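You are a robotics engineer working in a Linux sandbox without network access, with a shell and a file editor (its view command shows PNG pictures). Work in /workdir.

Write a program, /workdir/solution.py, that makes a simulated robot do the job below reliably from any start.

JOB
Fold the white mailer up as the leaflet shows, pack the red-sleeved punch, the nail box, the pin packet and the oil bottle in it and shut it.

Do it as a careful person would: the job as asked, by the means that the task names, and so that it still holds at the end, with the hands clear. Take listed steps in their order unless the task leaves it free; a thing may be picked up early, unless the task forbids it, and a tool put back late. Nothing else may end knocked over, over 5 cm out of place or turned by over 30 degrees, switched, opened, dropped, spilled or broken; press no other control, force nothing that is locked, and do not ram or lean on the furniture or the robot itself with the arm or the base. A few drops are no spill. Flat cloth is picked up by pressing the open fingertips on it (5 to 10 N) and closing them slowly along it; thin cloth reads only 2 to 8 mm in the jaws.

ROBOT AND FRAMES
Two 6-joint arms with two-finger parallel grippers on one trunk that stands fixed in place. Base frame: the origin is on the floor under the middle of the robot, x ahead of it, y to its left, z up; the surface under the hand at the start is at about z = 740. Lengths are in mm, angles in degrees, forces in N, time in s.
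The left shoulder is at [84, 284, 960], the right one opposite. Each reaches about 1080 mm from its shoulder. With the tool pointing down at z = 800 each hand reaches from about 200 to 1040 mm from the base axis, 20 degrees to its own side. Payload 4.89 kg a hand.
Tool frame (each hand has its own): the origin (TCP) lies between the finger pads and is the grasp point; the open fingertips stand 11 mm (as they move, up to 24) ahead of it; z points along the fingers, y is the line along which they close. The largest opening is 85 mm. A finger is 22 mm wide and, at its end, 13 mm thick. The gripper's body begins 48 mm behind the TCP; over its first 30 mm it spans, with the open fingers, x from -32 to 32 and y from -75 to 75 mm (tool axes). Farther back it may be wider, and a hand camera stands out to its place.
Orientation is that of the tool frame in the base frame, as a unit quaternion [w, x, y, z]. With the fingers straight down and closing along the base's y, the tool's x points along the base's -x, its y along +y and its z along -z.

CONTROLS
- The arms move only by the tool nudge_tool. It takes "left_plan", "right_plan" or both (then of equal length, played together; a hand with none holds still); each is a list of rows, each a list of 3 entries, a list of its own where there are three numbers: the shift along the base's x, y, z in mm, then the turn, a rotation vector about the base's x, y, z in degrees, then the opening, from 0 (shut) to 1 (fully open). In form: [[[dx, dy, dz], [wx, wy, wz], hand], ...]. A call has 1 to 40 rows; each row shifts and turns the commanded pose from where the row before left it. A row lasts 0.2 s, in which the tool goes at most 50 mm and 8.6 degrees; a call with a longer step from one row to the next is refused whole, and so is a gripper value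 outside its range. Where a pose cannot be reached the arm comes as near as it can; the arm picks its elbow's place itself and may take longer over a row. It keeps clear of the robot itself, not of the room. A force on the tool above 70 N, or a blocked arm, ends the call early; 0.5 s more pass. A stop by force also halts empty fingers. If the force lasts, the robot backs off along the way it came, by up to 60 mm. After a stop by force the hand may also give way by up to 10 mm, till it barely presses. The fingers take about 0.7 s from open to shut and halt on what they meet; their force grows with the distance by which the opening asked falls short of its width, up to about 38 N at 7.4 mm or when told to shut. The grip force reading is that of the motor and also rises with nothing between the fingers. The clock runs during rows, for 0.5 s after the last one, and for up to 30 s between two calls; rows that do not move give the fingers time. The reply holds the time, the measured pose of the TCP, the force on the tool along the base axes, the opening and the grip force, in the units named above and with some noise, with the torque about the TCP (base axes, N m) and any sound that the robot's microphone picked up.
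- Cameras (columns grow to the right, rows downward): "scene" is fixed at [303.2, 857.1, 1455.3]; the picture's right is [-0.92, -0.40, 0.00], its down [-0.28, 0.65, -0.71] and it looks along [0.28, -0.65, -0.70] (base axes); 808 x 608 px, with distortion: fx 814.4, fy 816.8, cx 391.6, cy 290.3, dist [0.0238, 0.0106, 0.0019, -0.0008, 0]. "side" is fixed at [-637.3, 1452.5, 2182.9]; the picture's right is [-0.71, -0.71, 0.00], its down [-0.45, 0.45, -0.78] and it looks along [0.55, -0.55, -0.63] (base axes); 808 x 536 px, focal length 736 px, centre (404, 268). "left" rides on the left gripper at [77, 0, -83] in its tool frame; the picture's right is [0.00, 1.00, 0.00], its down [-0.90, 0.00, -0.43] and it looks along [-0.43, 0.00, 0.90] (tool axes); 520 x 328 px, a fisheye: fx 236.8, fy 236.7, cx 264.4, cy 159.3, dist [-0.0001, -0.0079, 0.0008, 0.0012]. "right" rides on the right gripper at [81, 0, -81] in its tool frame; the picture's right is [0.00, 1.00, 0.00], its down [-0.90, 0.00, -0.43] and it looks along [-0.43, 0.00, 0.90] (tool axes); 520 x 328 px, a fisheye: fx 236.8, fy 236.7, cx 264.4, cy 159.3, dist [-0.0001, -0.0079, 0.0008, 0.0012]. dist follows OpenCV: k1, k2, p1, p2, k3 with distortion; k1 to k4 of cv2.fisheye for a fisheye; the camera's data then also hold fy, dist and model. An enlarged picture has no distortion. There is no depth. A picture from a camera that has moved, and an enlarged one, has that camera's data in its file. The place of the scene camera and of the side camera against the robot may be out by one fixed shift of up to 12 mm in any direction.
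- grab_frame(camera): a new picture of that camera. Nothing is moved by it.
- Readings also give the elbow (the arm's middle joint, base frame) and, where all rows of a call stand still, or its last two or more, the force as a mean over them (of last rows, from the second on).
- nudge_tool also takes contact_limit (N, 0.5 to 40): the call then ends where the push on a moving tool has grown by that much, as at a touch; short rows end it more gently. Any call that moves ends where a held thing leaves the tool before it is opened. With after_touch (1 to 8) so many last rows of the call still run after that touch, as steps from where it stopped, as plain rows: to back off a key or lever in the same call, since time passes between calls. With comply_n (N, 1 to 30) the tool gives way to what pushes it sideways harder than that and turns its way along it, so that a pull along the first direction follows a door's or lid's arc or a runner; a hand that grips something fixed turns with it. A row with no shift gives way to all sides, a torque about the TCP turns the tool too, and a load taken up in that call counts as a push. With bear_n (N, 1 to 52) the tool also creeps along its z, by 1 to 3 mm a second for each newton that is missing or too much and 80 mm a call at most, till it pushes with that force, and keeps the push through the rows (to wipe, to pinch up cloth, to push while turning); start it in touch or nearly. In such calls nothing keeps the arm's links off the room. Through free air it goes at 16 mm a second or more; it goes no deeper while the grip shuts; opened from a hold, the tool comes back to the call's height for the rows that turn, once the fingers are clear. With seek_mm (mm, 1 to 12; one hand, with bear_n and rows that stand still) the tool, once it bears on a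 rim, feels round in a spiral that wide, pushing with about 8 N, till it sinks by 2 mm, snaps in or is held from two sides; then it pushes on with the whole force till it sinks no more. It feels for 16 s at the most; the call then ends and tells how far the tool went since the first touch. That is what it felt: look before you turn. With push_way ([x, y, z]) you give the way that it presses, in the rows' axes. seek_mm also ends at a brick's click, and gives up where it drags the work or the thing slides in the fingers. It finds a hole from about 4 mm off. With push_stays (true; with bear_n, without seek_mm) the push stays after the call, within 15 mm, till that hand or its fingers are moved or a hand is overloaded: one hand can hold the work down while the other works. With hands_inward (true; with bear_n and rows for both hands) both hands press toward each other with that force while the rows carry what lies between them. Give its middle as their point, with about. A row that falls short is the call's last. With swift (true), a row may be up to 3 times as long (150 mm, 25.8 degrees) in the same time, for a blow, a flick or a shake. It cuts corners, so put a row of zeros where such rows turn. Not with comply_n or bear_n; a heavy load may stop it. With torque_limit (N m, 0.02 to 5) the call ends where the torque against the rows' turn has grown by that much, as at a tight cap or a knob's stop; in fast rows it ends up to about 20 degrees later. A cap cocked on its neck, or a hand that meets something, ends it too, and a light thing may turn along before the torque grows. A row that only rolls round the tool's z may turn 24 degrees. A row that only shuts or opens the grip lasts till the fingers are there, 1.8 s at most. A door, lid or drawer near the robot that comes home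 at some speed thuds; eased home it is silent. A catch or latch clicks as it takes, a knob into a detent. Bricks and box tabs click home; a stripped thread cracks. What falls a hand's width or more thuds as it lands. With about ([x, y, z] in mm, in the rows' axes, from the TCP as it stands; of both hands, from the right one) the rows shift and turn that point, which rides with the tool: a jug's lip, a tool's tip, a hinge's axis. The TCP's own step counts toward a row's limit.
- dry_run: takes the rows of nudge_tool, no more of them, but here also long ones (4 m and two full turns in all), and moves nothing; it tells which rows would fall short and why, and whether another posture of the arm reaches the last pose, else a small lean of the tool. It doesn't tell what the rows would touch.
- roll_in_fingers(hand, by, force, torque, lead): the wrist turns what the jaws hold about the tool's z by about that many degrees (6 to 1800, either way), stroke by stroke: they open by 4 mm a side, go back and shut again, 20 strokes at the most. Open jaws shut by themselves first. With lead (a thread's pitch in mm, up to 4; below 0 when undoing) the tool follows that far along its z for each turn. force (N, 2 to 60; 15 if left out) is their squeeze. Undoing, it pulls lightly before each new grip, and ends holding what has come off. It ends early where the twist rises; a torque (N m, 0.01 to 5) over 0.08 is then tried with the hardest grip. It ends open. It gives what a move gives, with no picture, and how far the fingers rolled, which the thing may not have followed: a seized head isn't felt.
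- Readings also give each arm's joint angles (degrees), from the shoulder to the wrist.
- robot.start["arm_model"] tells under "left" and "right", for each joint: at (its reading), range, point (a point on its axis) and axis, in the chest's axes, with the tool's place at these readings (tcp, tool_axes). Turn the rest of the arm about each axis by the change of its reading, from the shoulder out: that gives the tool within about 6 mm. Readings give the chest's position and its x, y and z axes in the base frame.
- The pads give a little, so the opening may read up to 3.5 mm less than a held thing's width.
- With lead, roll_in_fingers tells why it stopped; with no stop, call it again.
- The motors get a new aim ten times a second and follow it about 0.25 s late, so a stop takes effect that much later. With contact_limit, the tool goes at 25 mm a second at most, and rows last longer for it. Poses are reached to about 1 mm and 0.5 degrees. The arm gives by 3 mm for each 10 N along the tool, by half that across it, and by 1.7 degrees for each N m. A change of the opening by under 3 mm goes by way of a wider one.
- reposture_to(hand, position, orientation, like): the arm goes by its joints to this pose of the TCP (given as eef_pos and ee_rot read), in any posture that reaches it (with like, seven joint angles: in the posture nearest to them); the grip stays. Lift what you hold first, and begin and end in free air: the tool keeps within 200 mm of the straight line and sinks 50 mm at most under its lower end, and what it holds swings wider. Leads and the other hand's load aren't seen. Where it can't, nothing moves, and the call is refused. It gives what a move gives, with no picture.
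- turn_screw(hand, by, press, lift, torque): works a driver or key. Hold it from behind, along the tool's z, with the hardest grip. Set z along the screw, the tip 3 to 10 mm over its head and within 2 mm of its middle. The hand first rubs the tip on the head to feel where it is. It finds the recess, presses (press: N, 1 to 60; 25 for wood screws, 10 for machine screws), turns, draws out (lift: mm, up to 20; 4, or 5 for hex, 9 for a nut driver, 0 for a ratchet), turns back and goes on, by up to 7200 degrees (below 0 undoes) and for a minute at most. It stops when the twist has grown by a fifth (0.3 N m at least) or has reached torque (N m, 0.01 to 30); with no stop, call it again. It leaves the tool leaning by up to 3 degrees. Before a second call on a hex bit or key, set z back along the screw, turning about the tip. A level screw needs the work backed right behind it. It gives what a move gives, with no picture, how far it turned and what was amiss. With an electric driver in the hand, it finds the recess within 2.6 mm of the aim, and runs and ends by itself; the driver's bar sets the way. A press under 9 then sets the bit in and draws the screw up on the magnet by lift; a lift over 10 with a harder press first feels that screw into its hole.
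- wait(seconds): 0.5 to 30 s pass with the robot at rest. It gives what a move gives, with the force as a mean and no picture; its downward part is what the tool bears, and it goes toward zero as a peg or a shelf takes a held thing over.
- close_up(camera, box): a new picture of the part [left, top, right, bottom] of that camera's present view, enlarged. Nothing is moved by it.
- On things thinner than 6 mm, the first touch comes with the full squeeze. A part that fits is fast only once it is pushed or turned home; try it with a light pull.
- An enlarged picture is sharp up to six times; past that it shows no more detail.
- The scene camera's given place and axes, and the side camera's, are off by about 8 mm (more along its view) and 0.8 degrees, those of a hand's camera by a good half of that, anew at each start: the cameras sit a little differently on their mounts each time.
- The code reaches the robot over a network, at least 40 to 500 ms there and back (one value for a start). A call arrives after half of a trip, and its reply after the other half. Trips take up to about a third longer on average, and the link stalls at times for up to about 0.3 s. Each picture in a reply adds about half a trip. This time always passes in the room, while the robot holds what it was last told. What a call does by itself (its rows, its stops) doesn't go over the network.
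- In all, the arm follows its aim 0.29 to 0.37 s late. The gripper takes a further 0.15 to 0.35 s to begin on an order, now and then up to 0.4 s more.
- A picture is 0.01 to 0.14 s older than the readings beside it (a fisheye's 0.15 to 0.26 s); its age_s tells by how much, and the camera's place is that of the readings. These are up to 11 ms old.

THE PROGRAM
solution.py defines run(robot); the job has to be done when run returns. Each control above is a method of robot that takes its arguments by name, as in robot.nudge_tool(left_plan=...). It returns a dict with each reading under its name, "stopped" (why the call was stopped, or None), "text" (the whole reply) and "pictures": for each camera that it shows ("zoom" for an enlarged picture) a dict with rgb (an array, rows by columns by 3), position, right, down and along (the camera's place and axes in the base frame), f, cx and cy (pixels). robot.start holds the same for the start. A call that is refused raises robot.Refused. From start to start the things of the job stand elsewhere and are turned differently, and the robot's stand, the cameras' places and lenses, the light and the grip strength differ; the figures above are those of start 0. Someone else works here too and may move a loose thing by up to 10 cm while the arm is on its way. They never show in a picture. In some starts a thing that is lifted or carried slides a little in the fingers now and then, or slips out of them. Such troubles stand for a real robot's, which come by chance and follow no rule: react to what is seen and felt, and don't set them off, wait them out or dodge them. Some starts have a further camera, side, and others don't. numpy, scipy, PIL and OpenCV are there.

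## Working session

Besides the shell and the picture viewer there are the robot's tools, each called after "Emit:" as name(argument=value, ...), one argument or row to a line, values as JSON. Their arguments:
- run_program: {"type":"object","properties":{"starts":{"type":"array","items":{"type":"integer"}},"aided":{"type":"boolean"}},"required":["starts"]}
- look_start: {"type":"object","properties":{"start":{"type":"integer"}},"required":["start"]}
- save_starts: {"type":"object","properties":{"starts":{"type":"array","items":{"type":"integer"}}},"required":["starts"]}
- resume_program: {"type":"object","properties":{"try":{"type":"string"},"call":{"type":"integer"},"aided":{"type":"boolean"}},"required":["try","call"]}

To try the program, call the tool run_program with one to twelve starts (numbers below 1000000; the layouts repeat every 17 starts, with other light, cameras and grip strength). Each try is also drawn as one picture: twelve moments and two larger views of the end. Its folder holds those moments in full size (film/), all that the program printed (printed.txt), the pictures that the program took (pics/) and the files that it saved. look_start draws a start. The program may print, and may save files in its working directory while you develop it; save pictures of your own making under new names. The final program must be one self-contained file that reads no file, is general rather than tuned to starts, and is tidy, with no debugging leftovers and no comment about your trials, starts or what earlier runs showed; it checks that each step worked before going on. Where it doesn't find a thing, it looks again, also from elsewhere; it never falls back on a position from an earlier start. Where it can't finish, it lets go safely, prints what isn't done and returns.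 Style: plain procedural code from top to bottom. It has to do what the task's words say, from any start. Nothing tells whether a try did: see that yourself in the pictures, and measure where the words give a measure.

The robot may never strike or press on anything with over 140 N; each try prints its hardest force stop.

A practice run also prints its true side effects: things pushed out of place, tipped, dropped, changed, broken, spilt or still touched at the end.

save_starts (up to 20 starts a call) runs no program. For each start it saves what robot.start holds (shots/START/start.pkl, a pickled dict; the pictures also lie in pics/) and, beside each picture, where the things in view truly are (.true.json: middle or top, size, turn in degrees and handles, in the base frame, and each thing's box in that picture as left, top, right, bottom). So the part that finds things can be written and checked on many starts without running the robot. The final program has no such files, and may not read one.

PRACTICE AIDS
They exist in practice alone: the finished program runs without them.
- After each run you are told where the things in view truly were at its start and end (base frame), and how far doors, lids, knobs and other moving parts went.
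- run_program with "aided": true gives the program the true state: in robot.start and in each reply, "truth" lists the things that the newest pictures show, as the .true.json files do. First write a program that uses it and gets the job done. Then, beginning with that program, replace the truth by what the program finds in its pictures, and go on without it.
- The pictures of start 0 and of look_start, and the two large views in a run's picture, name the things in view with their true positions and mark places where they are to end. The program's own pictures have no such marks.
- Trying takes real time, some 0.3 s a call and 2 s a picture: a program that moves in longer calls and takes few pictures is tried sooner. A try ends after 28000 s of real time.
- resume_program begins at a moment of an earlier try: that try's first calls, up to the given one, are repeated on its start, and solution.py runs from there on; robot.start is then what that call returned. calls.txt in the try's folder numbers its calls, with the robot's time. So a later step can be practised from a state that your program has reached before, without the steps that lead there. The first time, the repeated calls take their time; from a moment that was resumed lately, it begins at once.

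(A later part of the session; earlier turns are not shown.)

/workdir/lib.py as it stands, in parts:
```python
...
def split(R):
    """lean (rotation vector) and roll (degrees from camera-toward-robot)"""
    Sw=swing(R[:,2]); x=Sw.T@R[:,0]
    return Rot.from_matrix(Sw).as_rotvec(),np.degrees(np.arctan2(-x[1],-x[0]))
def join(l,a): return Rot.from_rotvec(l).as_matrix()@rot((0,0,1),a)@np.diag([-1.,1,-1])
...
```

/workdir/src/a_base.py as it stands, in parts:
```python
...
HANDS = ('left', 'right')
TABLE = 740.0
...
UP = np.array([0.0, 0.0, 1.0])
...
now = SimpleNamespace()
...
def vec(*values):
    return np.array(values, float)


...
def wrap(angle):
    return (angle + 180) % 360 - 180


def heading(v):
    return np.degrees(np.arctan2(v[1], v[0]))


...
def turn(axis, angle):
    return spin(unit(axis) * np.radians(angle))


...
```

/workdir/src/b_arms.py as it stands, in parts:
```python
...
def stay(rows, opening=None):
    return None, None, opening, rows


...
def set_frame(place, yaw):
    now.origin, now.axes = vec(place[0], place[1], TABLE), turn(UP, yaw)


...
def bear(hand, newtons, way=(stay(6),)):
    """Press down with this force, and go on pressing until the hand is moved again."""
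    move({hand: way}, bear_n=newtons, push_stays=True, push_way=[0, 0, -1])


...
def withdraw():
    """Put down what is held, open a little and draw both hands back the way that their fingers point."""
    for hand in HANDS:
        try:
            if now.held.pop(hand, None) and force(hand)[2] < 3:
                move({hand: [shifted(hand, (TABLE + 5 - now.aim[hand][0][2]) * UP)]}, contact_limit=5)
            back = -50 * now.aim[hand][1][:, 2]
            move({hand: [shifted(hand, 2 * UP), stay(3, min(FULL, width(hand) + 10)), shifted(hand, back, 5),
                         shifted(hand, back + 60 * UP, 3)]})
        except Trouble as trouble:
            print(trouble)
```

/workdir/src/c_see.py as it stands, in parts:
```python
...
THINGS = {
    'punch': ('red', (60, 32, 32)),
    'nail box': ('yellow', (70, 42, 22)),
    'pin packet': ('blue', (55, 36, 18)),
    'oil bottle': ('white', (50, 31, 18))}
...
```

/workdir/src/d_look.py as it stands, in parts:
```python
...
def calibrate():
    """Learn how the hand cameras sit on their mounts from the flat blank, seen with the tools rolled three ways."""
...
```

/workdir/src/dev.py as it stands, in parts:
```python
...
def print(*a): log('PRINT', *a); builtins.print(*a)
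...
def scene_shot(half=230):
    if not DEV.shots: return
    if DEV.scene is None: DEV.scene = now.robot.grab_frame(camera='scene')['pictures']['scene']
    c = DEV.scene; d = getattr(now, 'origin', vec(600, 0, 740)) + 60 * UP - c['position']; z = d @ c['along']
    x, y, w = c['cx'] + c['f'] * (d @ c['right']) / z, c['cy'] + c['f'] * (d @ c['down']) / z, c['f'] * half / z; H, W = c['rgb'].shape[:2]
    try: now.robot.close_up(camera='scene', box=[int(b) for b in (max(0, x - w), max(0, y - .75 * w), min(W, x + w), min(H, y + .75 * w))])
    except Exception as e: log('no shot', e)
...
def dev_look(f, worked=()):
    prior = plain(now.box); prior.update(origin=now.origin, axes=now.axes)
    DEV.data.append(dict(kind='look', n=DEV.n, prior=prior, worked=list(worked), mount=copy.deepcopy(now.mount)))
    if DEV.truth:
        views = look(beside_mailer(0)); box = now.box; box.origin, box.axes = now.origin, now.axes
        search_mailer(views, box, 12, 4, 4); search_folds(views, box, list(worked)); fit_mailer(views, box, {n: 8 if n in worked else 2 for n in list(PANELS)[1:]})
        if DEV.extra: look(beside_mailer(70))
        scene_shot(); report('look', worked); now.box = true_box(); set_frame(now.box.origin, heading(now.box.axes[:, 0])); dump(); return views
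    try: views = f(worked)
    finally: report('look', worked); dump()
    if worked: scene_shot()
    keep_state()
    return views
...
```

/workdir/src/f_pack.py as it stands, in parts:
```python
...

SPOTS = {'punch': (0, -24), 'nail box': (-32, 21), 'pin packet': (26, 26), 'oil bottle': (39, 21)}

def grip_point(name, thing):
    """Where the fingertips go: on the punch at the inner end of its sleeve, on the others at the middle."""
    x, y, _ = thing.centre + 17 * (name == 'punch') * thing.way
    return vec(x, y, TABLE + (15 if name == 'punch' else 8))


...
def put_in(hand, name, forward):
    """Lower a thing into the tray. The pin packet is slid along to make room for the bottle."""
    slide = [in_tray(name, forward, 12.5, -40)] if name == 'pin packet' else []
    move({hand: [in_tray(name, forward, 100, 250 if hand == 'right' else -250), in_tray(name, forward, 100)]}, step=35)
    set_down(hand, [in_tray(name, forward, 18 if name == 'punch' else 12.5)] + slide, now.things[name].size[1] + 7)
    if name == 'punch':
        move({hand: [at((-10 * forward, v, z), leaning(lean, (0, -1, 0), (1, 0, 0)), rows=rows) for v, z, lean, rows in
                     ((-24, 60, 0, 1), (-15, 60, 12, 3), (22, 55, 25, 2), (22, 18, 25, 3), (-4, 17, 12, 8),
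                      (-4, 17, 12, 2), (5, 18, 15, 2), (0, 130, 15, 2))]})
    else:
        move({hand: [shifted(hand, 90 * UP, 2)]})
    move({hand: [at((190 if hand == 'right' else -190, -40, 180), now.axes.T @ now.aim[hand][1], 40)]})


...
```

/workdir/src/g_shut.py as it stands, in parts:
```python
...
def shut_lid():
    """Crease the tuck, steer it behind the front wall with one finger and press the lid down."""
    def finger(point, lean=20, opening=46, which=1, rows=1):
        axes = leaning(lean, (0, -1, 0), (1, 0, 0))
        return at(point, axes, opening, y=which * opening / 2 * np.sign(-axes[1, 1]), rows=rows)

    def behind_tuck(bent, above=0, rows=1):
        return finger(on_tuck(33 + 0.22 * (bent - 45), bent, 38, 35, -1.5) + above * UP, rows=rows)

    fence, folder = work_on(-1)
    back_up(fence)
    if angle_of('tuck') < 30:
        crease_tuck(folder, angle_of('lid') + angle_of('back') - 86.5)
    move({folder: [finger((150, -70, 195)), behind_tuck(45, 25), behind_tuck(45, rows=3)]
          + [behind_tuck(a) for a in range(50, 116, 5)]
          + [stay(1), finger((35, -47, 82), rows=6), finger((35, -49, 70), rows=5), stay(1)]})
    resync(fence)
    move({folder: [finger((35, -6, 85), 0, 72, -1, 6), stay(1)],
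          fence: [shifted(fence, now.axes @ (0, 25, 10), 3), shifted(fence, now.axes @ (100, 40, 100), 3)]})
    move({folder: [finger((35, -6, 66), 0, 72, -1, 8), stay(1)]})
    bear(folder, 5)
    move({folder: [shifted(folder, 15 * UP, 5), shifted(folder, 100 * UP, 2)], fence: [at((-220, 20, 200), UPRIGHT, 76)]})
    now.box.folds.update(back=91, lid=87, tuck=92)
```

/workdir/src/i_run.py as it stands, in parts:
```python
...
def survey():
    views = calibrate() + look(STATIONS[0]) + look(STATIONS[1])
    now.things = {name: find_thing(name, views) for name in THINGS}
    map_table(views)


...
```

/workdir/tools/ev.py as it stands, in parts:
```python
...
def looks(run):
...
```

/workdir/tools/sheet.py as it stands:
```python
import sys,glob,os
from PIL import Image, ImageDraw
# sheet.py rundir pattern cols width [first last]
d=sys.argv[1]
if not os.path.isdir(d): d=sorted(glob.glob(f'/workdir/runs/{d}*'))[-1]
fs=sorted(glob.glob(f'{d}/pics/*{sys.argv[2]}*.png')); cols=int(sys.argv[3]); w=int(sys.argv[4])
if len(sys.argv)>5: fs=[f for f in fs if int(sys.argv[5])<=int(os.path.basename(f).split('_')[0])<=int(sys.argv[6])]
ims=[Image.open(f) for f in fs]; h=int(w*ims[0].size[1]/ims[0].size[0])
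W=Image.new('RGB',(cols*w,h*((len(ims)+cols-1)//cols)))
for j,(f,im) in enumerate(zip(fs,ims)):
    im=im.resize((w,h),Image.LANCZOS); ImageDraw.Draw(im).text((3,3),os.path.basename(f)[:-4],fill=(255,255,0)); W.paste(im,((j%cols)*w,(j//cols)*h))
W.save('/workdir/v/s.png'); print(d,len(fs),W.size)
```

```bash
cd /workdir; ./lg 053 220
```

```text
053_start12 11:53
203 523s look at 540,1 -89.8 err -0.1,0.2,0.7 0.2 rfe=77/87 [0.92 0.7]
213 542s look at 540,2 -89.5 err -0.5,-0.7,0.7 0.5 ba=74/73 rfe=77/87 rbe=69/80 [0.97 0.7]
226 581s    * bear:262<roll_side:935<work_through:1421  heard: click, click
232 590s look at 543,3 -89.3 err -0.6,0.0,0.1 -0.3 ba=90/86 lo=88/90 lt=88/88 li=89/92 rfe=77/87 rbe=69/84 [0.97 0.7]
244 627s    * bear:262<roll_side:935<work_through:1421  heard: click, click
250 636s look at 543,5 -89.5 err -0.7,0.4,0.2 0.5 ro=89/90 rt=90/88 ri=89/92 [0.88 0.7]
262 664s look at 588,1 -90.1 err 0.2,-0.0,0.1 -0.1  [0.86 0.7]
264 668s   spot punch 578,-444 m1.0 h32 err -0.6,1.7 0
268 677s    * carry_thing:1004<pack:1060<real_run:1640 row 11 (right hand): the held thing left the tool; the commanded pose
268 677s PRINT Packing the punch: the right hand lost its hold
274 687s look at 588,2 -90.2 err -1.4,-0.3,0.1 -0.2  [0.92 0.7]
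274 687s in tray punch False 472,10,21 y-22.0 t14
276 691s   spot punch 570,-459 m1.3 h32 err -1.0,0.7 0
288 724s look at 587,1 -90.2 err 0.3,-0.3,0.0 -0.2  [0.87 0.7]
288 724s in tray punch True -4,-31,18 y90.0 t15
290 727s   spot nail box 461,343 m1.4 h22 err -2.3,1.0 179
293 734s PRINT Packing the nail box: the left hand missed the nail box
299 745s look at 587,2 -90.1 err -1.1,-0.2,0.0 -0.1  [0.88 0.7]
299 745s in tray nail box False -253,-84,11 y-150.0 t0
301 748s   spot nail box 505,254 m1.5 h22 err -1.5,2.0 -179
303 752s   spot nail box 506,256 m1.4 h22 err -3.0,0.2 179
315 776s look at 587,1 -90.1 err -0.5,-0.4,0.2 -0.1  [0.90 0.7]
315 776s in tray nail box True -35,14,14 y-180.0 t0
317 779s   spot pin packet 642,321 m1.6 h18 err -2.2,-0.6 179
329 805s look at 587,2 -90.1 err -1.2,-0.4,0.1 -0.1  [0.91 0.7]
329 805s in tray pin packet True -15,21,12 y180.0 t0
331 810s   spot oil bottle 655,211 m2.3 h18 err 0.2,-0.1 1
343 837s look at 588,2 -89.6 err -1.2,-0.2,0.4 0.4  [0.93 0.7]
343 837s in tray oil bottle True 35,22,12 y0.0 t0
352 863s look at 591,3 -89.8 err -1.3,0.2,-0.1 0.2 li=38/38 lw=88/87 rw=89/87 [0.89 0.7]
366 911s look at 595,6 -90.6 err -1.6,-0.0,0.1 0.4 li=81/83 tu=91/95 [0.90 0.7]
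Packing the punch: the right hand lost its hold
Packing the nail box: the left hand missed the nail box
```

```bash
cd /workdir; ./tr 053 213 366 215
```

```text
215 hold_back_ear:896<roll_side:916 |R 112,15,89 w32.5 F0,0,0 M0,1,1 y-90 t0 fr86 ba73 rfe87 rbe80 ro37
216 feel_along:256<hold_back_ear:897<roll_side:916 |R 110,28,33 w32.5 F0,0,0 M0,1,1 y-90 t0 fr86 ba73 rfe87 rbe80 ro37
217 hold_back_ear:898<roll_side:916 |R 106,31,32 w2.7 F1,1,2 M0,2,1 y-90 t0 fr86 ba74 rfe87 rbe90 ro37
218 hold_back_ear:900<roll_side:916 |R 106,25,26 w2.7 F1,1,1 M-1,2,1 y-90 t0 fr86 ba85 rfe87 rbe89 ro37
219 bear:262<hold_back_ear:901<roll_side:916 |R 105,25,26 w3.0 F3,-4,13 M-1,3,2 y-90 t0 fr86 ba86 rfe87 rbe90 ro37
220 roll_side:918<real_run:1638 |L -84,0,47 w57.2 F-1,1,1 |r 106,25,25 w2.9 F0,-4,13 M0,1,1 y-89 t0 lfe90 lbe90 lo90 lt97 li11 rfe87 rbe91 ro37
221 roll_side:925<real_run:1638 |L -96,0,16 w30.1 F1,0,2 |r 106,25,25 w2.9 F1,-3,13 M0,2,1 y-89 t0 lfe90 lbe90 lo90 lt99 li59 rfe87 rbe90 ro37
222 roll_side:928<real_run:1638 |L -105,-1,21 w9.6 F1,1,-2 |r 105,26,24 w2.9 F0,-1,13 M-1,2,3 y-89 t1 lfe90 lbe90 lo90 lt72 li108 rfe87 rbe90 ro37
223 roll_side:930<real_run:1638 |L -106,0,18 w9.6 F-3,-5,9 |r 104,26,24 w3.1 F-1,-3,13 M-1,2,1 y-89 t0 lfe90 lbe90 lo90 lt73 li107 rfe87 rbe90 ro37
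224 roll_side:931<real_run:1638 |L -106,-1,85 w30.3 F1,-1,1 |r 105,26,22 w3.0 F0,-2,12 M-1,3,2 y-89 t0 lfe90 lo90 lt78 li102 rfe87 rbe90 ro37
225 roll_side:934<real_run:1638 |L -104,-1,70 w0.0 F0,0,0 |r 105,26,22 w3.0 F-2,-3,13 M-1,3,2 y-89 t0 lfe90 lbe90 lo90 lt78 li101 rfe87 rbe90 ro37
226 bear:262<roll_side:935 |L -104,0,66 w0.0 F0,0,9 |r 105,26,22 w3.0 F-2,-5,13 M-1,3,1 y-89 t0 lfe90 lbe90 lo90 lt81 li98 rfe87 rbe90 ro37
227 bear:262<roll_side:936 |L -102,0,66 w0.0 F-1,0,19 |r 105,26,22 w3.3 F0,-3,12 M-1,3,1 y-89 t0 lfe90 lbe90 lo90 lt88 li93 rfe87 rbe90 ro37
228 roll_side:937<real_run:1638 |L -104,-1,82 w0.0 F1,1,1 |r 105,26,22 w2.7 F0,-4,14 M-1,3,2 y-89 t0 lfe90 lo90 lt88 li92 rfe87 rbe90 ro37
229 let_go:282<roll_side:940 |l -104,0,81 w0.0 F0,0,-0 |R 107,23,125 w14.1 F0,-1,0 M0,3,1 y-89 t0 lfe90 lbe90 lo90 lt88 li92 rbe84
234 hold_left_wall:880<roll_side:916 |L -104,-15,86 w33.9 F-1,0,-0 M1,0,1 y-89 t0 fr86 ba90 lfe90 lbe90 lo90 lt88 li92
235 feel_along:256<hold_left_wall:881<roll_side:916 |L -106,-5,50 w33.9 F0,0,1 M1,0,1 y-89 t0 fr86 ba90 lfe90 lbe90 lo90 lt88 li92
236 hold_left_wall:882<roll_side:916 |L -107,-1,19 w9.7 F1,0,-0 M-2,-1,2 y-89 t0 fr86 ba90 lfe90 lbe90 lo90 lt88 li93
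237 bear:262<hold_left_wall:884<roll_side:916 |L -107,0,19 w9.7 F-2,-6,23 M-1,-1,2 y-89 t0 fr86 ba90 lfe90 lbe90 lo90 lt88 li93
238 roll_side:918<real_run:1638 |l -107,0,18 w9.7 F-2,-4,18 |R 86,-1,44 w58.2 F0,0,1 M-2,0,1 y-89 t0 lfe90 lbe90 lo90 lt88 li92 rfe90 rbe90 ro90 rt97 ri16
239 roll_side:925<real_run:1638 |l -107,0,18 w9.7 F-2,-5,20 |R 98,0,14 w30.6 F-1,1,3 M-1,0,1 y-89 t0 lfe90 lbe90 lo90 lt88 li92 rfe90 rbe90 ro90 rt99 ri61
240 roll_side:928<real_run:1638 |l -105,1,19 w9.1 F1,-1,20 |R 103,-1,21 w9.2 F2,1,-2 M0,0,3 y-90 t1 lfe90 lbe90 lo90 lt88 li92 rfe90 rbe90 ro90 rt71 ri109
241 roll_side:930<real_run:1638 |l -105,1,19 w9.6 F0,-1,20 |R 105,-1,16 w9.2 F3,-2,9 M0,0,1 y-90 t0 lfe90 lbe90 lo90 lt88 li92 rfe90 rbe90 ro90 rt72 ri109
242 roll_side:931<real_run:1638 |l -105,1,18 w9.6 F1,0,20 |R 102,-3,83 w29.7 F-1,1,-1 M0,0,2 y-90 t0 lfe90 lbe90 lo90 lt88 li92 rfe90 ro90 rt77 ri102
243 roll_side:934<real_run:1638 |l -105,1,18 w9.6 F-2,-3,21 |R 103,0,69 w0.0 F0,0,-1 M0,0,2 y-90 t0 lfe90 lbe90 lo90 lt88 li92 rfe90 rbe90 ro90 rt77 ri102
244 bear:262<roll_side:935 |l -105,1,18 w9.6 F0,0,18 |R 102,1,65 w0.0 F-2,-3,11 M0,0,1 y-90 t0 lfe90 lbe90 lo90 lt88 li92 rfe90 rbe90 ro90 rt81 ri99
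245 bear:262<roll_side:936 |l -105,1,18 w9.6 F0,1,18 |R 101,0,65 w0.0 F0,-4,20 M0,0,1 y-90 t0 lfe90 lbe90 lo90 lt88 li92 rfe90 rbe90 ro90 rt88 ri92
246 roll_side:937<real_run:1638 |l -105,1,18 w9.6 F1,-1,19 |R 105,-1,81 w0.0 F0,0,0 M0,0,2 y-90 t0 lfe90 lbe90 lo90 lt88 li92 rfe90 ro90 rt88 ri92
247 let_go:282<roll_side:940 |L -108,-1,118 w13.7 F-1,0,1 |r 105,-1,81 w0.0 F0,0,0 M-1,0,1 y-90 t0 lo90 lt88 li92 rfe90 rbe90 ro90 rt88 ri92
252 park:286<carry_tray:946 |R 503,-118,307 w85.3 F0,1,-0 M1,0,1 y-90 t0 fr86 ba89 lfe90 lbe90 lo90 lt88 li92
253 hold_front_wall:814<carry_tray:947 |L -40,-68,81 w40.1 F0,0,1 M1,0,1 y-90 t0 fr86 ba89 lfe90 lbe90 lo90 lt88 li92 rfe90
254 feel_along:256<hold_front_wall:815<carry_tray:947 |L -38,-65,45 w40.1 F0,1,-0 M1,0,1 y-90 t0 fr86 ba89 lfe90 lbe90 lo90 lt88 li92 rfe90
255 hold_front_wall:816<carry_tray:947 |L -38,-58,8 w2.8 F1,0,-0 M1,1,2 y-89 t1 fr86 ba89 lfe90 lbe90 lo90 lt88 li92 rfe90 ri92
256 bear:262<hold_front_wall:817<carry_tray:947 |L -38,-58,8 w2.8 F-3,-4,19 M1,1,2 y-89 t1 fr86 ba89 lfe90 lbe90 lo90 lt88 li92 rfe90 ri92
257 carry_tray:948<real_run:1639 |L -43,-63,17 w2.8 F0,1,-1 M-3,-3,16 y-89 t4 fr86 ba89 lfe90 lbe90 lo90 lt88 li92 rfe90 ri92
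258 carry_tray:950<real_run:1639 |L -40,-61,8 w2.8 F0,-1,3 M-1,-2,2 y-90 t1 fr86 ba89 lfe90 lbe90 lo90 lt88 li92 rfe90 ri92
259 let_go:282<carry_tray:951 |L -41,-62,119 w34.7 F0,-1,1 M-1,-2,1 y-90 t0 fr86 ba89 lfe90 lbe90 lo90 lt88 li92
263 pick:978<pack:1059<real_run:1640 |R 449,1,146 w85.3 F1,0,0 M0,0,1 y-90 t0 fr86 lfe90 lbe90 lo90 lt88 li92
265 pick:986<pack:1059<real_run:1640 |R 448,7,57 w55.9 F0,0,0 M0,0,1 y-90 t0 fr86 lfe90 lbe90 lo90 lt88 li92
266 feel_along:256<pick:987<pack:1059 |R 449,8,15 w55.9 F0,1,0 M0,0,1 y-90 t0 fr86 lfe90 lbe90 lo90 lt88 li92
267 pick:988<pack:1059<real_run:1640 |R 449,7,15 w31.5 F0,0,0 M0,0,1 y-90 t0 fr86 lfe90 lbe90 lo90 lt88 li92
268 carry_thing:1004<pack:1060<real_run:1640 |R 393,-2,97 w0.0 F0,0,1 M0,0,1 y-90 t0 lfe90 lo90 lt88 li92 rt88
270 withdraw:296 |L -189,-43,402 w85.4 F0,-1,0 |r 393,-2,97 w0.0 F0,0,-1 M0,0,1 y-90 t0 lt88 rfe90 rbe90 ro90 rt88 ri92
271 withdraw:296 |l -189,-43,402 w85.4 F1,1,0 |R 395,-2,208 w10.0 F0,0,1 M0,0,1 y-90 t0 lt88 rfe90 rbe90 ro90 rt88 ri92
275 pick:978<pack:1059<real_run:1640 |R 451,8,146 w85.4 F0,1,0 M1,0,1 y-90 t0 fr86 lfe90 lbe90 lo90 lt88 li92
277 pick:986<pack:1059<real_run:1640 |R 467,-1,59 w56.2 F0,0,1 M1,0,1 y-90 t0 fr86 lfe90 lbe90 lo90 lt88 li92
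278 feel_along:256<pick:987<pack:1059 |R 469,-2,16 w56.2 F0,-1,0 M1,0,1 y-90 t0 fr86 lfe90 lbe90 lo90 lt88 li92
279 pick:988<pack:1059<real_run:1640 |R 469,0,14 w30.8 F0,0,-1 M1,0,1 y-90 t0 fr86 lfe90 lbe90 lo90 lt88 li92
280 carry_thing:1004<pack:1060<real_run:1640 |R 258,-24,100 w30.8 F0,1,-2 M1,0,1 y-90 t0 lt88 rfe90 rbe90 ro90 rt88 ri92
281 put_in:1037<pack:1061<real_run:1640 |R 6,-25,100 w30.8 F0,-1,-2 M1,0,1 y-90 t0 fr86 ba89 lt88 li92 rfe90 ro90 rt88 ri92
282 set_down:1009<put_in:1038<pack:1061 |R 7,-23,16 w30.8 F0,1,-2 M1,0,1 y-90 t0 fr86 ba89 lfe90 lt88 li92 rfe90 rbe90 ro90 rt88 ri92
283 set_down:1011<put_in:1038<pack:1061 |R 9,-25,48 w39.7 F0,0,0 M1,-1,1 y-90 t0 fr86 ba89 lt88 li92 rfe90 rbe90 ro90 rt88 ri92
284 put_in:1040<pack:1061<real_run:1640 |R 10,0,129 w0.0 F-1,0,0 M1,-1,1 y-90 t0 fr86 ba89 lt88 ro90 rt88 ri92
285 put_in:1045<pack:1061<real_run:1640 |R 192,-36,178 w40.1 F0,0,-0 M1,-1,1 y-90 t0 fr86 rfe90 rbe90 ro90 rt88 ri92
289 pick:978<pack:1059<real_run:1640 |L -345,-125,137 w85.4 F0,0,-0 M0,0,1 y-90 t0 lfe90 lo90 lt88 rfe90 ro90 rt88 ri92
291 pick:986<pack:1059<real_run:1640 |L -343,-127,40 w66.5 F0,0,0 M0,0,1 y-90 t0 lfe90 lo90 lt88 li92 rfe90 ro90 rt88
292 feel_along:256<pick:987<pack:1059 |L -343,-129,7 w66.5 F-1,0,0 M0,0,1 y-90 t0 lfe90 lo90 lt88 li92 rfe90 ro90 rt88
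293 pick:988<pack:1059<real_run:1640 |L -341,-128,5 w0.0 F0,0,1 M0,0,1 y-90 t0 lfe90 lbe90 lo90 lt88 li92 rfe90 rt88
295 withdraw:296 |L -334,-141,113 w9.9 F0,0,-0 M0,0,1 y-90 t0 lfe90 lo90 lt88 rfe90 ro90 rt88 ri92
296 withdraw:296 |l -334,-141,113 w9.9 F0,0,-1 |R 186,-39,406 w85.2 F0,1,0 M0,0,1 y-90 t0 lfe90 lbe90 lo90 lt88 li92
300 pick:978<pack:1059<real_run:1640 |L -342,-128,139 w85.4 F0,0,0 M1,0,1 y-90 t0 lfe90 lo90 lt88 rfe90 ro90 rt88 ri92
302 pick:978<pack:1059<real_run:1640 |L -249,-83,139 w85.4 F-1,1,0 M1,0,1 y-90 t0 fr86 lfe90 lbe90 lo90 lt88 li92 rt88
304 pick:986<pack:1059<real_run:1640 |L -251,-80,41 w66.6 F1,0,1 M1,0,1 y-90 t0 fr86 lfe90 lbe90 lo90 lt88 li92 rt88
305 feel_along:256<pick:987<pack:1059 |L -253,-81,9 w66.6 F0,-1,-0 M1,0,1 y-90 t0 fr86 lfe90 lbe90 lo90 lt88 li92 rt88
306 pick:988<pack:1059<real_run:1640 |L -256,-81,9 w41.9 F0,-1,-1 M1,0,1 y-90 t0 fr86 lfe90 lbe90 lo90 lt88 li92 rt88
307 carry_thing:1004<pack:1060<real_run:1640 |L -281,22,100 w41.9 F0,0,-1 M1,0,1 y-90 t0 lfe90 lbe90 lo90 lt88 li92 rt88
308 put_in:1037<pack:1061<real_run:1640 |L -33,21,98 w41.9 F0,0,-0 M1,0,1 y-90 t0 fr86 ba89 lfe90 lbe90 lo90 lt88 li92
309 set_down:1009<put_in:1038<pack:1061 |L -35,19,14 w41.9 F1,0,-1 M1,0,1 y-90 t0 fr86 ba89 lfe90 lbe90 lo90 lt88 li92 ri92
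310 set_down:1011<put_in:1038<pack:1061 |L -30,21,45 w49.1 F0,0,1 M1,0,1 y-90 t0 fr86 ba89 lfe90 lbe90 lo90 lt88 li92 ri92
311 put_in:1044<pack:1061<real_run:1640 |L -33,21,137 w49.1 F0,0,0 M1,0,1 y-90 t0 fr86 ba89 lfe90 lbe90 lo90 lt88 li92
312 put_in:1045<pack:1061<real_run:1640 |L -190,-39,177 w40.3 F0,0,1 M1,0,1 y-90 t0 fr86 lfe90 lbe90 lo90 lt88 li92
316 pick:978<pack:1059<real_run:1640 |L -318,52,138 w85.1 F0,0,1 M0,0,1 y-90 t0 lfe90 lbe90 lo90 lt88 li92 rt88
318 pick:986<pack:1059<real_run:1640 |L -321,56,38 w60.4 F0,1,-0 M0,0,1 y-90 t0 lfe90 lbe90 lo90 lt88 li92 rt88
319 feel_along:256<pick:987<pack:1059 |L -319,56,8 w60.4 F0,0,-1 M0,0,1 y-90 t0 lfe90 lbe90 lo90 lt88 li92 rt88
320 pick:988<pack:1059<real_run:1640 |L -319,56,9 w36.0 F1,0,-0 M0,0,1 y-90 t0 lfe90 lbe90 lo90 lt88 li92 rt88
321 carry_thing:1004<pack:1060<real_run:1640 |L -224,24,99 w36.0 F0,0,0 M0,0,1 y-90 t0 ba89 lfe90 lbe90 lo90 lt88 li92
322 put_in:1037<pack:1061<real_run:1640 |L 26,29,99 w36.0 F0,1,-0 M0,0,1 y-90 t0 fr86 ba89 rfe90 rbe90 ro90 rt88 ri92
323 set_down:1009<put_in:1038<pack:1061 |L -16,24,14 w36.0 F1,1,-1 M0,0,1 y-90 t0 fr86 ba89 lfe90 lbe90 lo90 lt88 li92 rbe90 ri92
324 set_down:1011<put_in:1038<pack:1061 |L -13,24,45 w42.5 F0,0,0 M0,0,1 y-90 t0 fr86 ba89 lfe90 lbe90 lo90 lt88 li92 rt88 ri92
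325 put_in:1044<pack:1061<real_run:1640 |L -14,23,135 w42.5 F0,-1,-0 M0,0,1 y-90 t0 fr86 ba89 lbe90 lt88 li92 rt88
326 put_in:1045<pack:1061<real_run:1640 |L -190,-42,179 w40.1 F0,0,-1 M0,0,1 y-90 t0 fr86 lfe90 lbe90 lo90 lt88 li92
330 pick:978<pack:1059<real_run:1640 |L -207,65,141 w85.2 F-1,0,-1 M1,0,1 y-90 t0 ba89 lfe90 lbe90 lo90 lt88 li92
332 pick:986<pack:1059<real_run:1640 |L -208,69,35 w55.2 F1,-1,1 M1,0,1 y-90 t0 ba89 lfe90 lbe90 lo90 lt88 li92
333 feel_along:256<pick:987<pack:1059 |L -211,73,8 w55.2 F0,0,0 M1,0,1 y-90 t0 ba89 lfe90 lbe90 lo90 lt88 li92
334 pick:988<pack:1059<real_run:1640 |L -209,70,8 w32.0 F1,0,-0 M1,0,1 y-90 t0 ba89 lfe90 lbe90 lo90 lt88 li92
335 carry_thing:1004<pack:1060<real_run:1640 |L -212,12,100 w32.0 F-1,-1,0 M1,0,1 y-90 t0 ba89 lfe90 lbe90 lo90 lt88 li92
336 put_in:1037<pack:1061<real_run:1640 |L 38,10,98 w32.0 F0,0,-0 M1,0,1 y-90 t0 fr86 ba89 rfe90 rbe90 ro90 rt88 ri92
337 set_down:1009<put_in:1038<pack:1061 |L 35,13,11 w32.0 F0,0,-0 M1,1,1 y-90 t0 fr86 ba89 li92 rfe90 rbe90 ro90 rt88 ri92
338 set_down:1011<put_in:1038<pack:1061 |L 37,12,44 w38.2 F0,1,-1 M1,1,1 y-90 t0 fr86 ba89 li92 rfe90 rbe90 ro90 rt88 ri92
339 put_in:1044<pack:1061<real_run:1640 |L 39,14,135 w38.2 F-1,0,1 M1,1,1 y-90 t0 fr86 ba89 rfe90 rbe90 ro90 rt88 ri92
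340 put_in:1045<pack:1061<real_run:1640 |L -190,-42,181 w40.3 F-1,0,1 M1,1,1 y-90 t0 fr86 lfe90 lbe90 lo90 lt88 li92
344 fold_wings:1100<real_run:1641 |L -122,60,137 w2.9 F1,0,0 |R 124,57,139 w3.0 F0,1,0 M1,0,1 y-90 t0 li3 lbe90 lo90 lt88 rbe90 ro90 rt88
345 both:1095<fold_wings:1105 |L -94,35,139 w3.2 F3,0,-1 |R 94,35,139 w3.2 F-2,0,-1 M0,2,2 y-90 t1 lbe90 lw96 lt88 li92 rbe90 rw95 rt88 ri92
346 both:1095<fold_wings:1106 |L -95,-16,82 w3.2 F2,0,-0 |R 97,-17,84 w3.2 F-3,1,3 M0,3,1 y-90 t0 lfe90 lw92 lo90 lt88 li92 rfe90 rw92 ro90 rt88 ri92
347 both:1095<fold_wings:1108 |L -121,-46,223 w23.9 F0,-1,-1 |R 125,-42,220 w24.1 F0,0,0 M0,3,1 y-90 t0 li38 lfe90 lw87 lt88 rfe90 rw87 ro90 rt88 ri92
348 fold_wings:1112<real_run:1641 |L -210,-49,253 w23.9 F1,0,1 |r 125,-42,220 w24.1 F0,0,0 M0,3,1 y-90 t0 li38 lw87 lt88 rfe90 rbe90 rw87 ro90 rt88 ri92
349 fold_wings:1112<real_run:1641 |l -210,-49,252 w23.9 F1,0,0 |R 207,-51,251 w24.1 F1,-1,1 M0,3,1 y-90 t0 lfe90 lw87 lo90 lt88 rfe90 rw87 ro90 rt88 ri92
354 back_up:1119<shut_lid:1152 |R -17,71,36 w76.3 F-1,0,0 M1,0,1 y-90 t0 fr86 ba91 li38 lbe90 lw87 lo90 lt88 li92 rbe90 ri92
355 crease_tuck:1132<shut_lid:1154 |L -74,-47,181 w3.0 F1,-1,2 |r -17,71,36 w76.3 F0,0,1 M0,0,1 y-90 t0 ba91 li40 lbe90 lw87 lo90 lt88 li92 rbe90 ri92
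356 crease_tuck:1135<shut_lid:1154 |L -76,-54,154 w3.0 F-1,1,-0 |r -17,71,36 w76.3 F-1,0,-0 M-1,1,2 y-91 t0 ba91 li37 tu49 lfe90 lbe90 lw87 lo90 lt88 li92 rbe90
357 crease_tuck:1138<shut_lid:1154 |L -201,-48,217 w46.1 F0,0,-0 |r -17,71,36 w76.3 F0,0,-1 M-1,1,1 y-91 t0 fr86 ba91 li37 lbe90 lw87 lo90 lt88 li92 rbe90 ri92
358 shut_lid:1155<real_run:1641 |L -36,-22,96 w46.7 F0,-3,3 |r -17,73,37 w76.3 F-1,2,1 M-1,2,1 y-91 t0 fr86 ba91 li56 tu111 lfe90 lbe90 lw88 lo90 lt88 li92
359 shut_lid:1155<real_run:1641 |L -35,-28,83 w49.0 F-1,-5,7 |r -17,72,37 w76.3 F0,2,2 M-1,2,1 y-91 t0 fr86 ba91 li66 tu107 lfe90 lbe90 lw88 lo90 lt88 li92
360 shut_lid:1159<real_run:1641 |L -35,-40,87 w72.3 F0,1,3 |R 84,110,136 w76.3 F0,0,0 M-1,4,1 y-91 t0 fr86 ba91 li68 tu100 lfe90 lbe90 lw88 lo90 lt88 li92
361 shut_lid:1161<real_run:1641 |L -35,-39,69 w73.1 F-1,1,5 |r 84,110,136 w76.3 F0,0,0 M-1,4,1 y-91 t0 fr85 ba91 li83 tu95 lfe90 lbe90 lw89 lo90 lt88 li92
362 bear:262<shut_lid:1162 |L -35,-40,69 w73.1 F-2,1,5 |r 84,110,136 w76.3 F0,0,0 M-1,4,1 y-91 t0 fr85 ba91 li83 tu95 lfe90 lbe90 lw89 lo90 lt88 li92
363 shut_lid:1163<real_run:1641 |L -38,-38,167 w72.0 F0,1,-1 |R 219,18,200 w76.3 F0,-1,0 M-1,4,1 y-91 t0 fr85 ba91 li83 tu95 lfe90 lbe90 lw89 lo90 lt88 li92
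```

View /workdir/runs/053_start12/film.png

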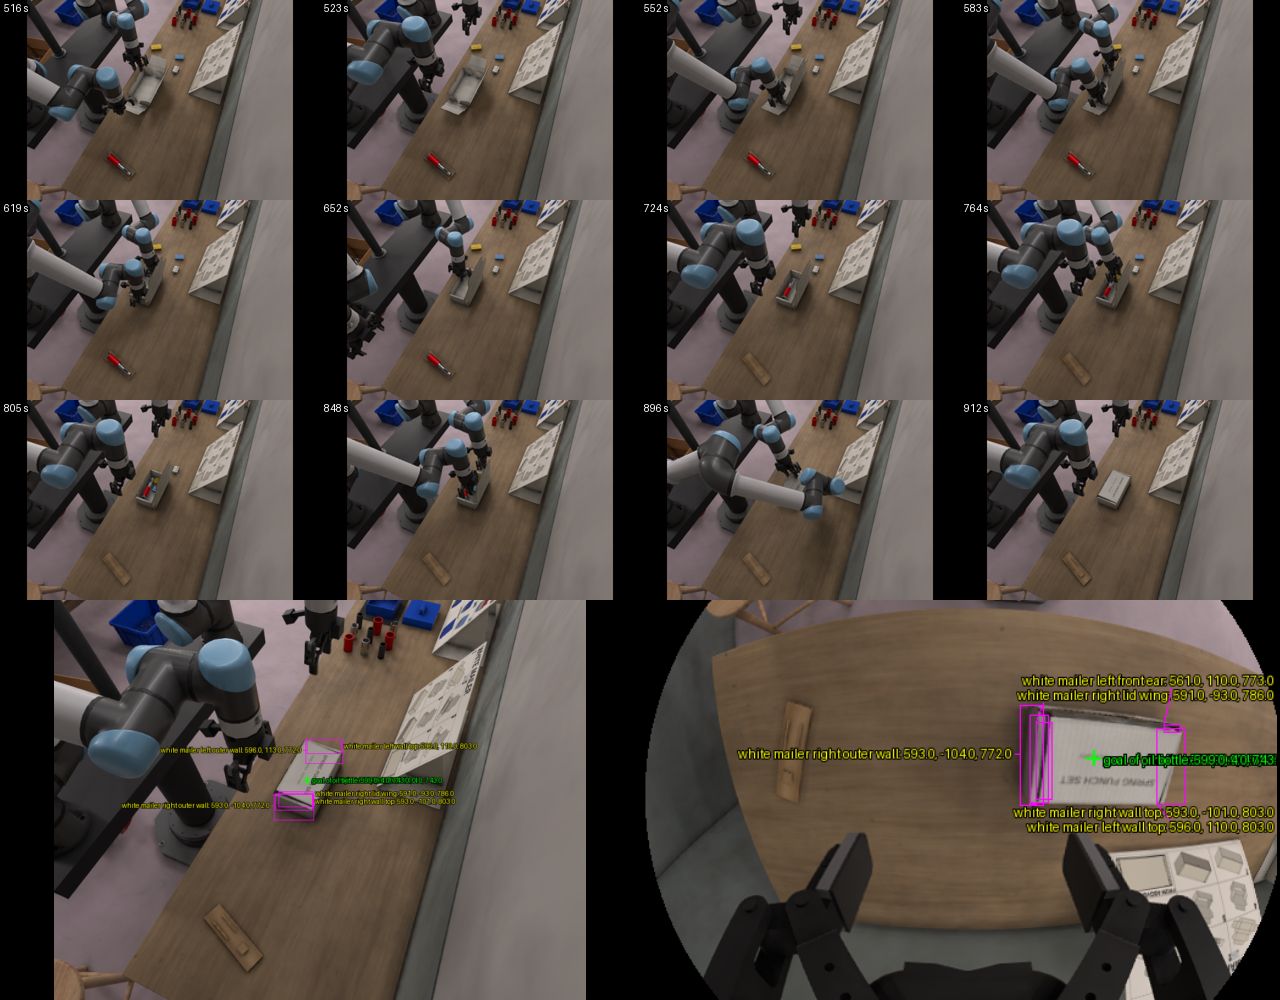

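```bash
cd /workdir; python3 - <<'E'
import sys; sys.argv=['x']
exec(open('/workdir/tools/ev.py').read().split("if __name__")[0])
for L in looks('053'):
    if L['n']<280: continue
    T=L['views'][-1]['T']; m=T['white mailer']; A=turn(UP,m['yaw'])
    print(L['n'],' | '.join(f"{n} {np.round(A.T@(np.array(T[n]['centre'])-vec(*m['centre'][:2],740)))} y{wrap(T[n]['yaw']-m['yaw']):.0f} {L['views'][-1]['t']-T[n]['t']:.0f}s" for n in THINGS))
print({k:T['punch'][k] for k in T['punch']})
E
ls runs/053*/pics | tail -12 | tr '\n' ' '; python3 tools/ev.py 053 -v 340
```

```text
285 punch [ -4. -31.  18.] y-180 0s | nail box [-342. -129.   11.] y-60 0s | pin packet [-319.   53.    9.] y-71 0s | oil bottle [-200.   68.    9.] y0 0s
296 punch [ -4. -31.  18.] y-180 0s | nail box [-254.  -84.   11.] y-60 0s | pin packet [-319.   53.    9.] y-71 0s | oil bottle [-200.   68.    9.] y0 0s
312 punch [ -4. -35.  19.] y-178 0s | nail box [-35.  14.  14.] y-90 0s | pin packet [-319.   53.    9.] y-71 0s | oil bottle [-200.   68.    9.] y0 0s
326 punch [ -4. -35.  19.] y-178 0s | nail box [-75.  14.  14.] y-90 0s | pin packet [-16.  21.  12.] y-90 0s | oil bottle [-200.   68.    9.] y0 0s
340 punch [ -3. -35.  19.] y-178 0s | nail box [-75.  13.  14.] y-90 0s | pin packet [-20.  21.  12.] y-91 0s | oil bottle [34. 22. 12.] y90 0s
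349 punch [ -3. -40.  19.] y-178 0s | nail box [-75.  13.  14.] y-90 0s | pin packet [-20.  20.  12.] y-91 0s | oil bottle [34. 21. 12.] y90 0s
363 punch [ -3. -40.  19.] y-178 0s | nail box [-76.  13.  14.] y-90 0s | pin packet [-20.  20.  12.] y-91 0s | oil bottle [35. 21. 12.] y90 0s
{'name': 'red-sleeved punch', 'centre': [555.0, 8.0, 759.0], 'size': [150.0, 32.0, 32.0], 'yaw': 91.0, 'tilt': 35, 'foot_top_z': [737.0, 781.0], 't': 911.1}
400_left.json 400_left.png 401_right.json 401_right.png 402_zoom.json 402_zoom.png 415_left.json 415_left.png 416_right.json 416_right.png 417_zoom.json 417_zoom.png 053_start12 340 err -1.2,-0.2 0.4  [0.93 0.7]  0.1s
```

View /workdir/v/s.png

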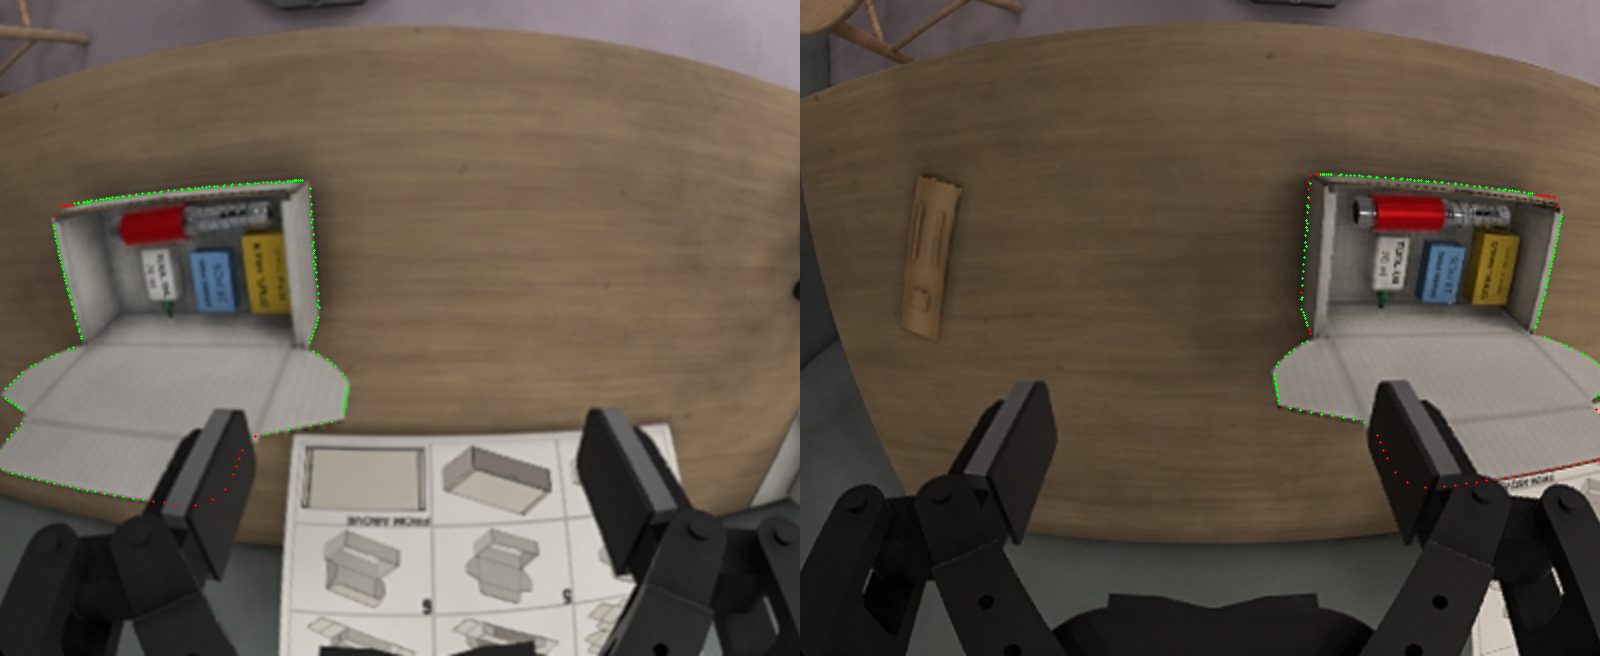

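```bash
cd /workdir; python3 - <<'E'
def sub(p,*pairs):
    s=open(p).read()
    for a,b in pairs:
        assert a in s,(p,a); s=s.replace(a,b)
    open(p,'w').write(s)
sub('src/g_shut.py',("    bear(folder, 5)\n","    bear(folder, 12, [stay(15)])\n"))
sub('src/f_pack.py',("'oil bottle': (39, 21)","'oil bottle': (42, 21)"),("12.5, -40)","12.5, -32)"),("(15 if name == 'punch' else 8)","(13 if name == 'punch' else 8)"))
sub('src/b_arms.py',("    for hand in HANDS:\n        try:\n            if now.held","    for hand in HANDS:\n        if now.aim[hand][0][2] > TABLE + 280 and hand not in now.held:\n            continue\n        try:\n            if now.held"))
sub('src/i_run.py',("        calibrate()\n        set_frame(now.origin, heading(now.axes[:, 0]))\n",""))
sub('src/dev.py',("    if worked: scene_shot()\n",""))
E
cat > tools/sub.py <<'E'
def sub(p,*pairs):
    s=open(p).read()
    for a,b in pairs:
        assert a in s,(p,a); s=s.replace(a,b)
    open(p,'w').write(s)
E
./mk2 src/dev.py; grep -A8 "^7 " v/layouts.txt | cut -c1-100; python3 tools/mock2.py 7 | cut -c1-200
```

```text
1631 solution.py
7 L [668.8, 247.8, 1060.3] R [647.4, -332.5, 989.4] chest [0.7, 0.0, 958.6] [ 243.2  741.8 1452. ]
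     white mailer [715.0, -142.0, 749.0] [216.0, 118.0, 3.0] -27.0
     white mailer inside [717.0, -138.0, 750.0] [172.0, 91.0] -27.0
     red-sleeved punch [681.0, -409.0, 762.0] [150.0, 32.0, 32.0] -45.0
     punch rest [682.0, -408.0, 745.0] [170.0, 48.0, 10.0] -45.0
     nail box [522.0, 158.0, 751.0] [70.0, 42.0, 22.0] 0.0
     pin packet [633.0, 157.0, 749.0] [55.0, 36.0, 18.0] -138.0
     oil bottle [448.0, 82.0, 749.0] [72.0, 32.0, 18.0] 87.0
     leaflet [858.0, 354.0, 873.0] [420.0, 193.0, 265.0] -87.0
7 r+1@[715, -142] [530, -10] [530, -10] [590, -10] nai->[640, 270] pin->[715, 345] oil->[580, 360] r+1@[770, -237] l+1@[530, -10] The mailer is folded, packed and shut. | 234 calls 811s cpu 6 rollerr 
```

Emit:
run_program(
  starts=[7],
  aided=true,
)

```text
start 7: the program ran to its end; ended at 70 s after 26 calls; force stops 0; side effects: none; picture: runs/054_start7/film.png
truly, at the start (base frame, mm): white mailer middle [715.0, -142.0, 749.0], turned -27.0 degrees; red-sleeved punch middle [681.0, -409.0, 762.0], turned -45.0 degrees; white mailer inside top [717.0, -138.0, 750.0], turned -27.0 degrees; nail box middle [522.0, 158.0, 751.0], turned 0.0 degrees; pin packet middle [633.0, 157.0, 749.0], turned -138.0 degrees; oil bottle middle [448.0, 82.0, 749.0], turned 87.0 degrees; punch rest middle [682.0, -408.0, 745.0], turned -45.0 degrees; white mailer front wall middle [674.0, -221.0, 749.0], turned to 0.0 degrees (shut 90.0, open 0.0); white mailer right front ear middle [791.0, -280.0, 758.0], turned to -0.0 degrees (shut 90.0, open 0.0); white mailer left front ear middle [558.0, -160.0, 742.0], turned to 2.9 degrees (shut 90.0, open 0.0); leaflet middle [858.0, 354.0, 873.0], turned -87.0 degrees; white mailer right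 outer wall middle [838.0, -206.0, 757.0], turned to -1.2 degrees (shut 90.0, open 0.0); white mailer right wall top middle [868.0, -221.0, 759.0], turned to -0.0 degrees (shut 90.0, open 0.0); white mailer right inner wall middle [898.0, -236.0, 760.0], turned to -0.0 degrees (shut 90.0, open 0.0); white mailer left outer wall middle [591.0, -78.0, 742.0], turned to 3.4 degrees (shut 90.0, open 0.0); white mailer left lid wing middle [690.0, 71.0, 742.0], turned to 3.6 degrees (shut 90.0, open 0.0)
truly, at the end (base frame, mm): white mailer middle [759.0, -102.0, 741.0], turned -21.0 degrees; red-sleeved punch middle [681.0, -409.0, 762.0], turned -45.0 degrees; white mailer inside top [760.0, -98.0, 743.0], turned -21.0 degrees; nail box middle [522.0, 158.0, 751.0], turned 0.0 degrees; pin packet middle [633.0, 157.0, 749.0], turned -138.0 degrees; oil bottle middle [448.0, 82.0, 749.0], turned 87.0 degrees; white mailer right outer wall middle [888.0, -152.0, 742.0], turned to 0.0 degrees (shut 90.0, open 0.0); white mailer back wall middle [791.0, -18.0, 742.0], turned to 0.2 degrees (shut 90.0, open 0.0); white mailer front wall middle [727.0, -185.0, 742.0], turned to 0.0 degrees (shut 90.0, open 0.0); white mailer right back ear middle [913.0, -66.0, 742.0], turned to 0.0 degrees (shut 90.0, open 0.0); white mailer right wall top middle [920.0, -164.0, 742.0], turned to -0.0 degrees (shut 90.0, open 0.0); white mailer right front ear middle [849.0, -231.0, 742.0], turned to 0.0 degrees (shut 90.0, open 0.0); white mailer right inner wall middle [951.0, -176.0, 742.0], turned to -0.1 degrees (shut 90.0, open 0.0); white mailer right lid wing middle [934.0, 22.0, 743.0], turned to -0.0 degrees (shut 90.0, open 0.0); white mailer lid middle [822.0, 64.0, 742.0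], turned to 0.6 degrees (shut 90.0, open 0.0); white mailer left outer wall middle [629.0, -52.0, 742.0], turned to 0.3 degrees (shut 90.0, open 0.0)
truly, parts that move: white mailer front wall turns from 90 (shut) to 0 (open) degrees: 0 at the start, 0 to 0 on the way, 0 at the end; white mailer right front ear turns from 90 (shut) to 0 (open) degrees: -0 at the start, -0 to -0 on the way, -0 at the end; white mailer left front ear turns from 90 (shut) to 0 (open) degrees: 2.9 at the start, 2.9 to 2.9 on the way, 2.9 at the end; white mailer right outer wall turns from 90 (shut) to 0 (open) degrees: -1.2 at the start, -1.2 to -1.2 on the way, -1.2 at the end; white mailer right wall top turns from 90 (shut) to 0 (open) degrees: -0 at the start, -0 to -0 on the way, -0 at the end; white mailer right inner wall turns from 90 (shut) to 0 (open) degrees: -0 at the start, -0 to -0 on the way, -0 at the end; white mailer left outer wall turns from 90 (shut) to 0 (open) degrees: 3.4 at the start, 3.4 to 3.4 on the way, 3.4 at the end; white mailer left lid wing turns from 90 (shut) to 0 (open) degrees: 3.6 at the start, 3.6 to 3.6 on the way, 3.6 at the end
Stopped because the right hand missed the slots. Not done: folding the mailer, packing the punch, packing the nail box, packing the pin packet, packing the oil bottle, shutting the lid.
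```

```bash
cd /workdir; ./lg 054 220
```

```text
054_start7 11:59
12 24s calibrate at 762,-102 -18.8 err 5.9,-4.7,12.2 -0.8  [1.00 2.8] [0.86 0.6]
18 34s things punch 667,-395 m2.2 h32 err 7.6,-0.1 0 | nail box 527,156 m1.5 h22 err 5.2,-2.3 2 | pin packet 636,156 m3.2 h18 err -1.9,3.1 -179 | oil bottle 452,70 m2.7 h18 err -1.6,-4.9 -2
26 69s PRINT Stopped because the right hand missed the slots. Not done: folding the mailer, packing the punch, packing the nail box, packing the pin packet, packing the oil bottle, shutting the lid.
Stopped because the right hand missed the slots. Not done: folding the mailer, packing the punch, packing the nail box, packing the pin packet, packing the oil bottle, shutting the lid.
```

```bash
cd /workdir; cat runs/054*/trace.txt | cut -c1-220; python3 tools/sheet.py 054 '*' 4 400 0 12
```

```text
1 go_to:628<look:637<find_blank:648 |L 502,203,1108 w85.3 F-0,0,-1 |R 499,-197,1110 w84.9 F-1,0,0 M717,-132,750 y-26 t4 lfe3 lbe3 lw3 lo3
4 go_to:628<look:637<calibrate:664 |L -49,166,303 w85.3 F0,-0,-1 |R 79,-84,293 w84.9 F0,-1,-0 M6,20,-2 y-25 t4 lbe3 lw3
7 go_to:628<look:637<calibrate:664 |L -46,167,304 w85.3 F0,0,-0 |R 78,-84,294 w84.9 F-0,1,0 M32,43,-2 y-20 t4 lfe2 lbe3 lw2 lo3
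10 go_to:628<look:637<calibrate:664 |L -43,165,374 w85.3 F-0,0,-0 |R 82,-84,366 w84.9 F1,-0,-1 M27,54,1 y-18 t5 lbe3 lw3 lo3
13 go_to:628<look:637<survey:1450 |L -325,200,376 w85.3 F-0,1,0 |R -197,-179,369 w84.9 F-0,-0,1 M-8,6,-5 y-19 t3 lbe2 lo2
16 go_to:628<look:637<survey:1450 |L -460,449,363 w85.3 F-0,1,1 |R -44,-73,337 w84.9 F-1,0,-1 M-8,6,-4 y-19 t3 lo2
19 park:286<move_blank:1371<free_blank:1386 |L -489,464,327 w85.3 F0,0,-0 |r -44,-72,337 w84.9 F0,-0,1 M-8,6,-4 y-19 t3 lo2
20 pinch_slots:723<move_blank:1373<free_blank:1386 |l -489,464,327 w85.3 F0,0,1 |R 113,-3,34 w48.0 F0,0,-1 M-8,6,-4 y-19 t3 lo2
21 press_at:267<pinch_slots:724<move_blank:1373 |l -489,464,327 w85.3 F0,1,0 |R 112,-1,17 w48.0 F0,1,-1 M-8,6,-4 y-19 t3 lo2
22 bear:262<press_at:269<pinch_slots:724 |l -489,464,327 w85.3 F-0,-1,1 |R 113,-1,4 w48.0 F0,-0,1 M-8,6,-4 y-19 t3 lo2
23 bear:262<pinch_slots:726<move_blank:1373 |l -489,464,327 w85.3 F-1,0,0 |R 113,-0,-9 w24.6 F-2,-0,5 M-4,-1,-11 y-21 t0 
26 withdraw:298 |l -489,464,327 w85.3 F0,0,0 |R 80,-2,85 w34.9 F-0,1,-0 M-4,-1,-11 y-21 t0 
/workdir/runs/054_start7 10 (1600, 756)
```

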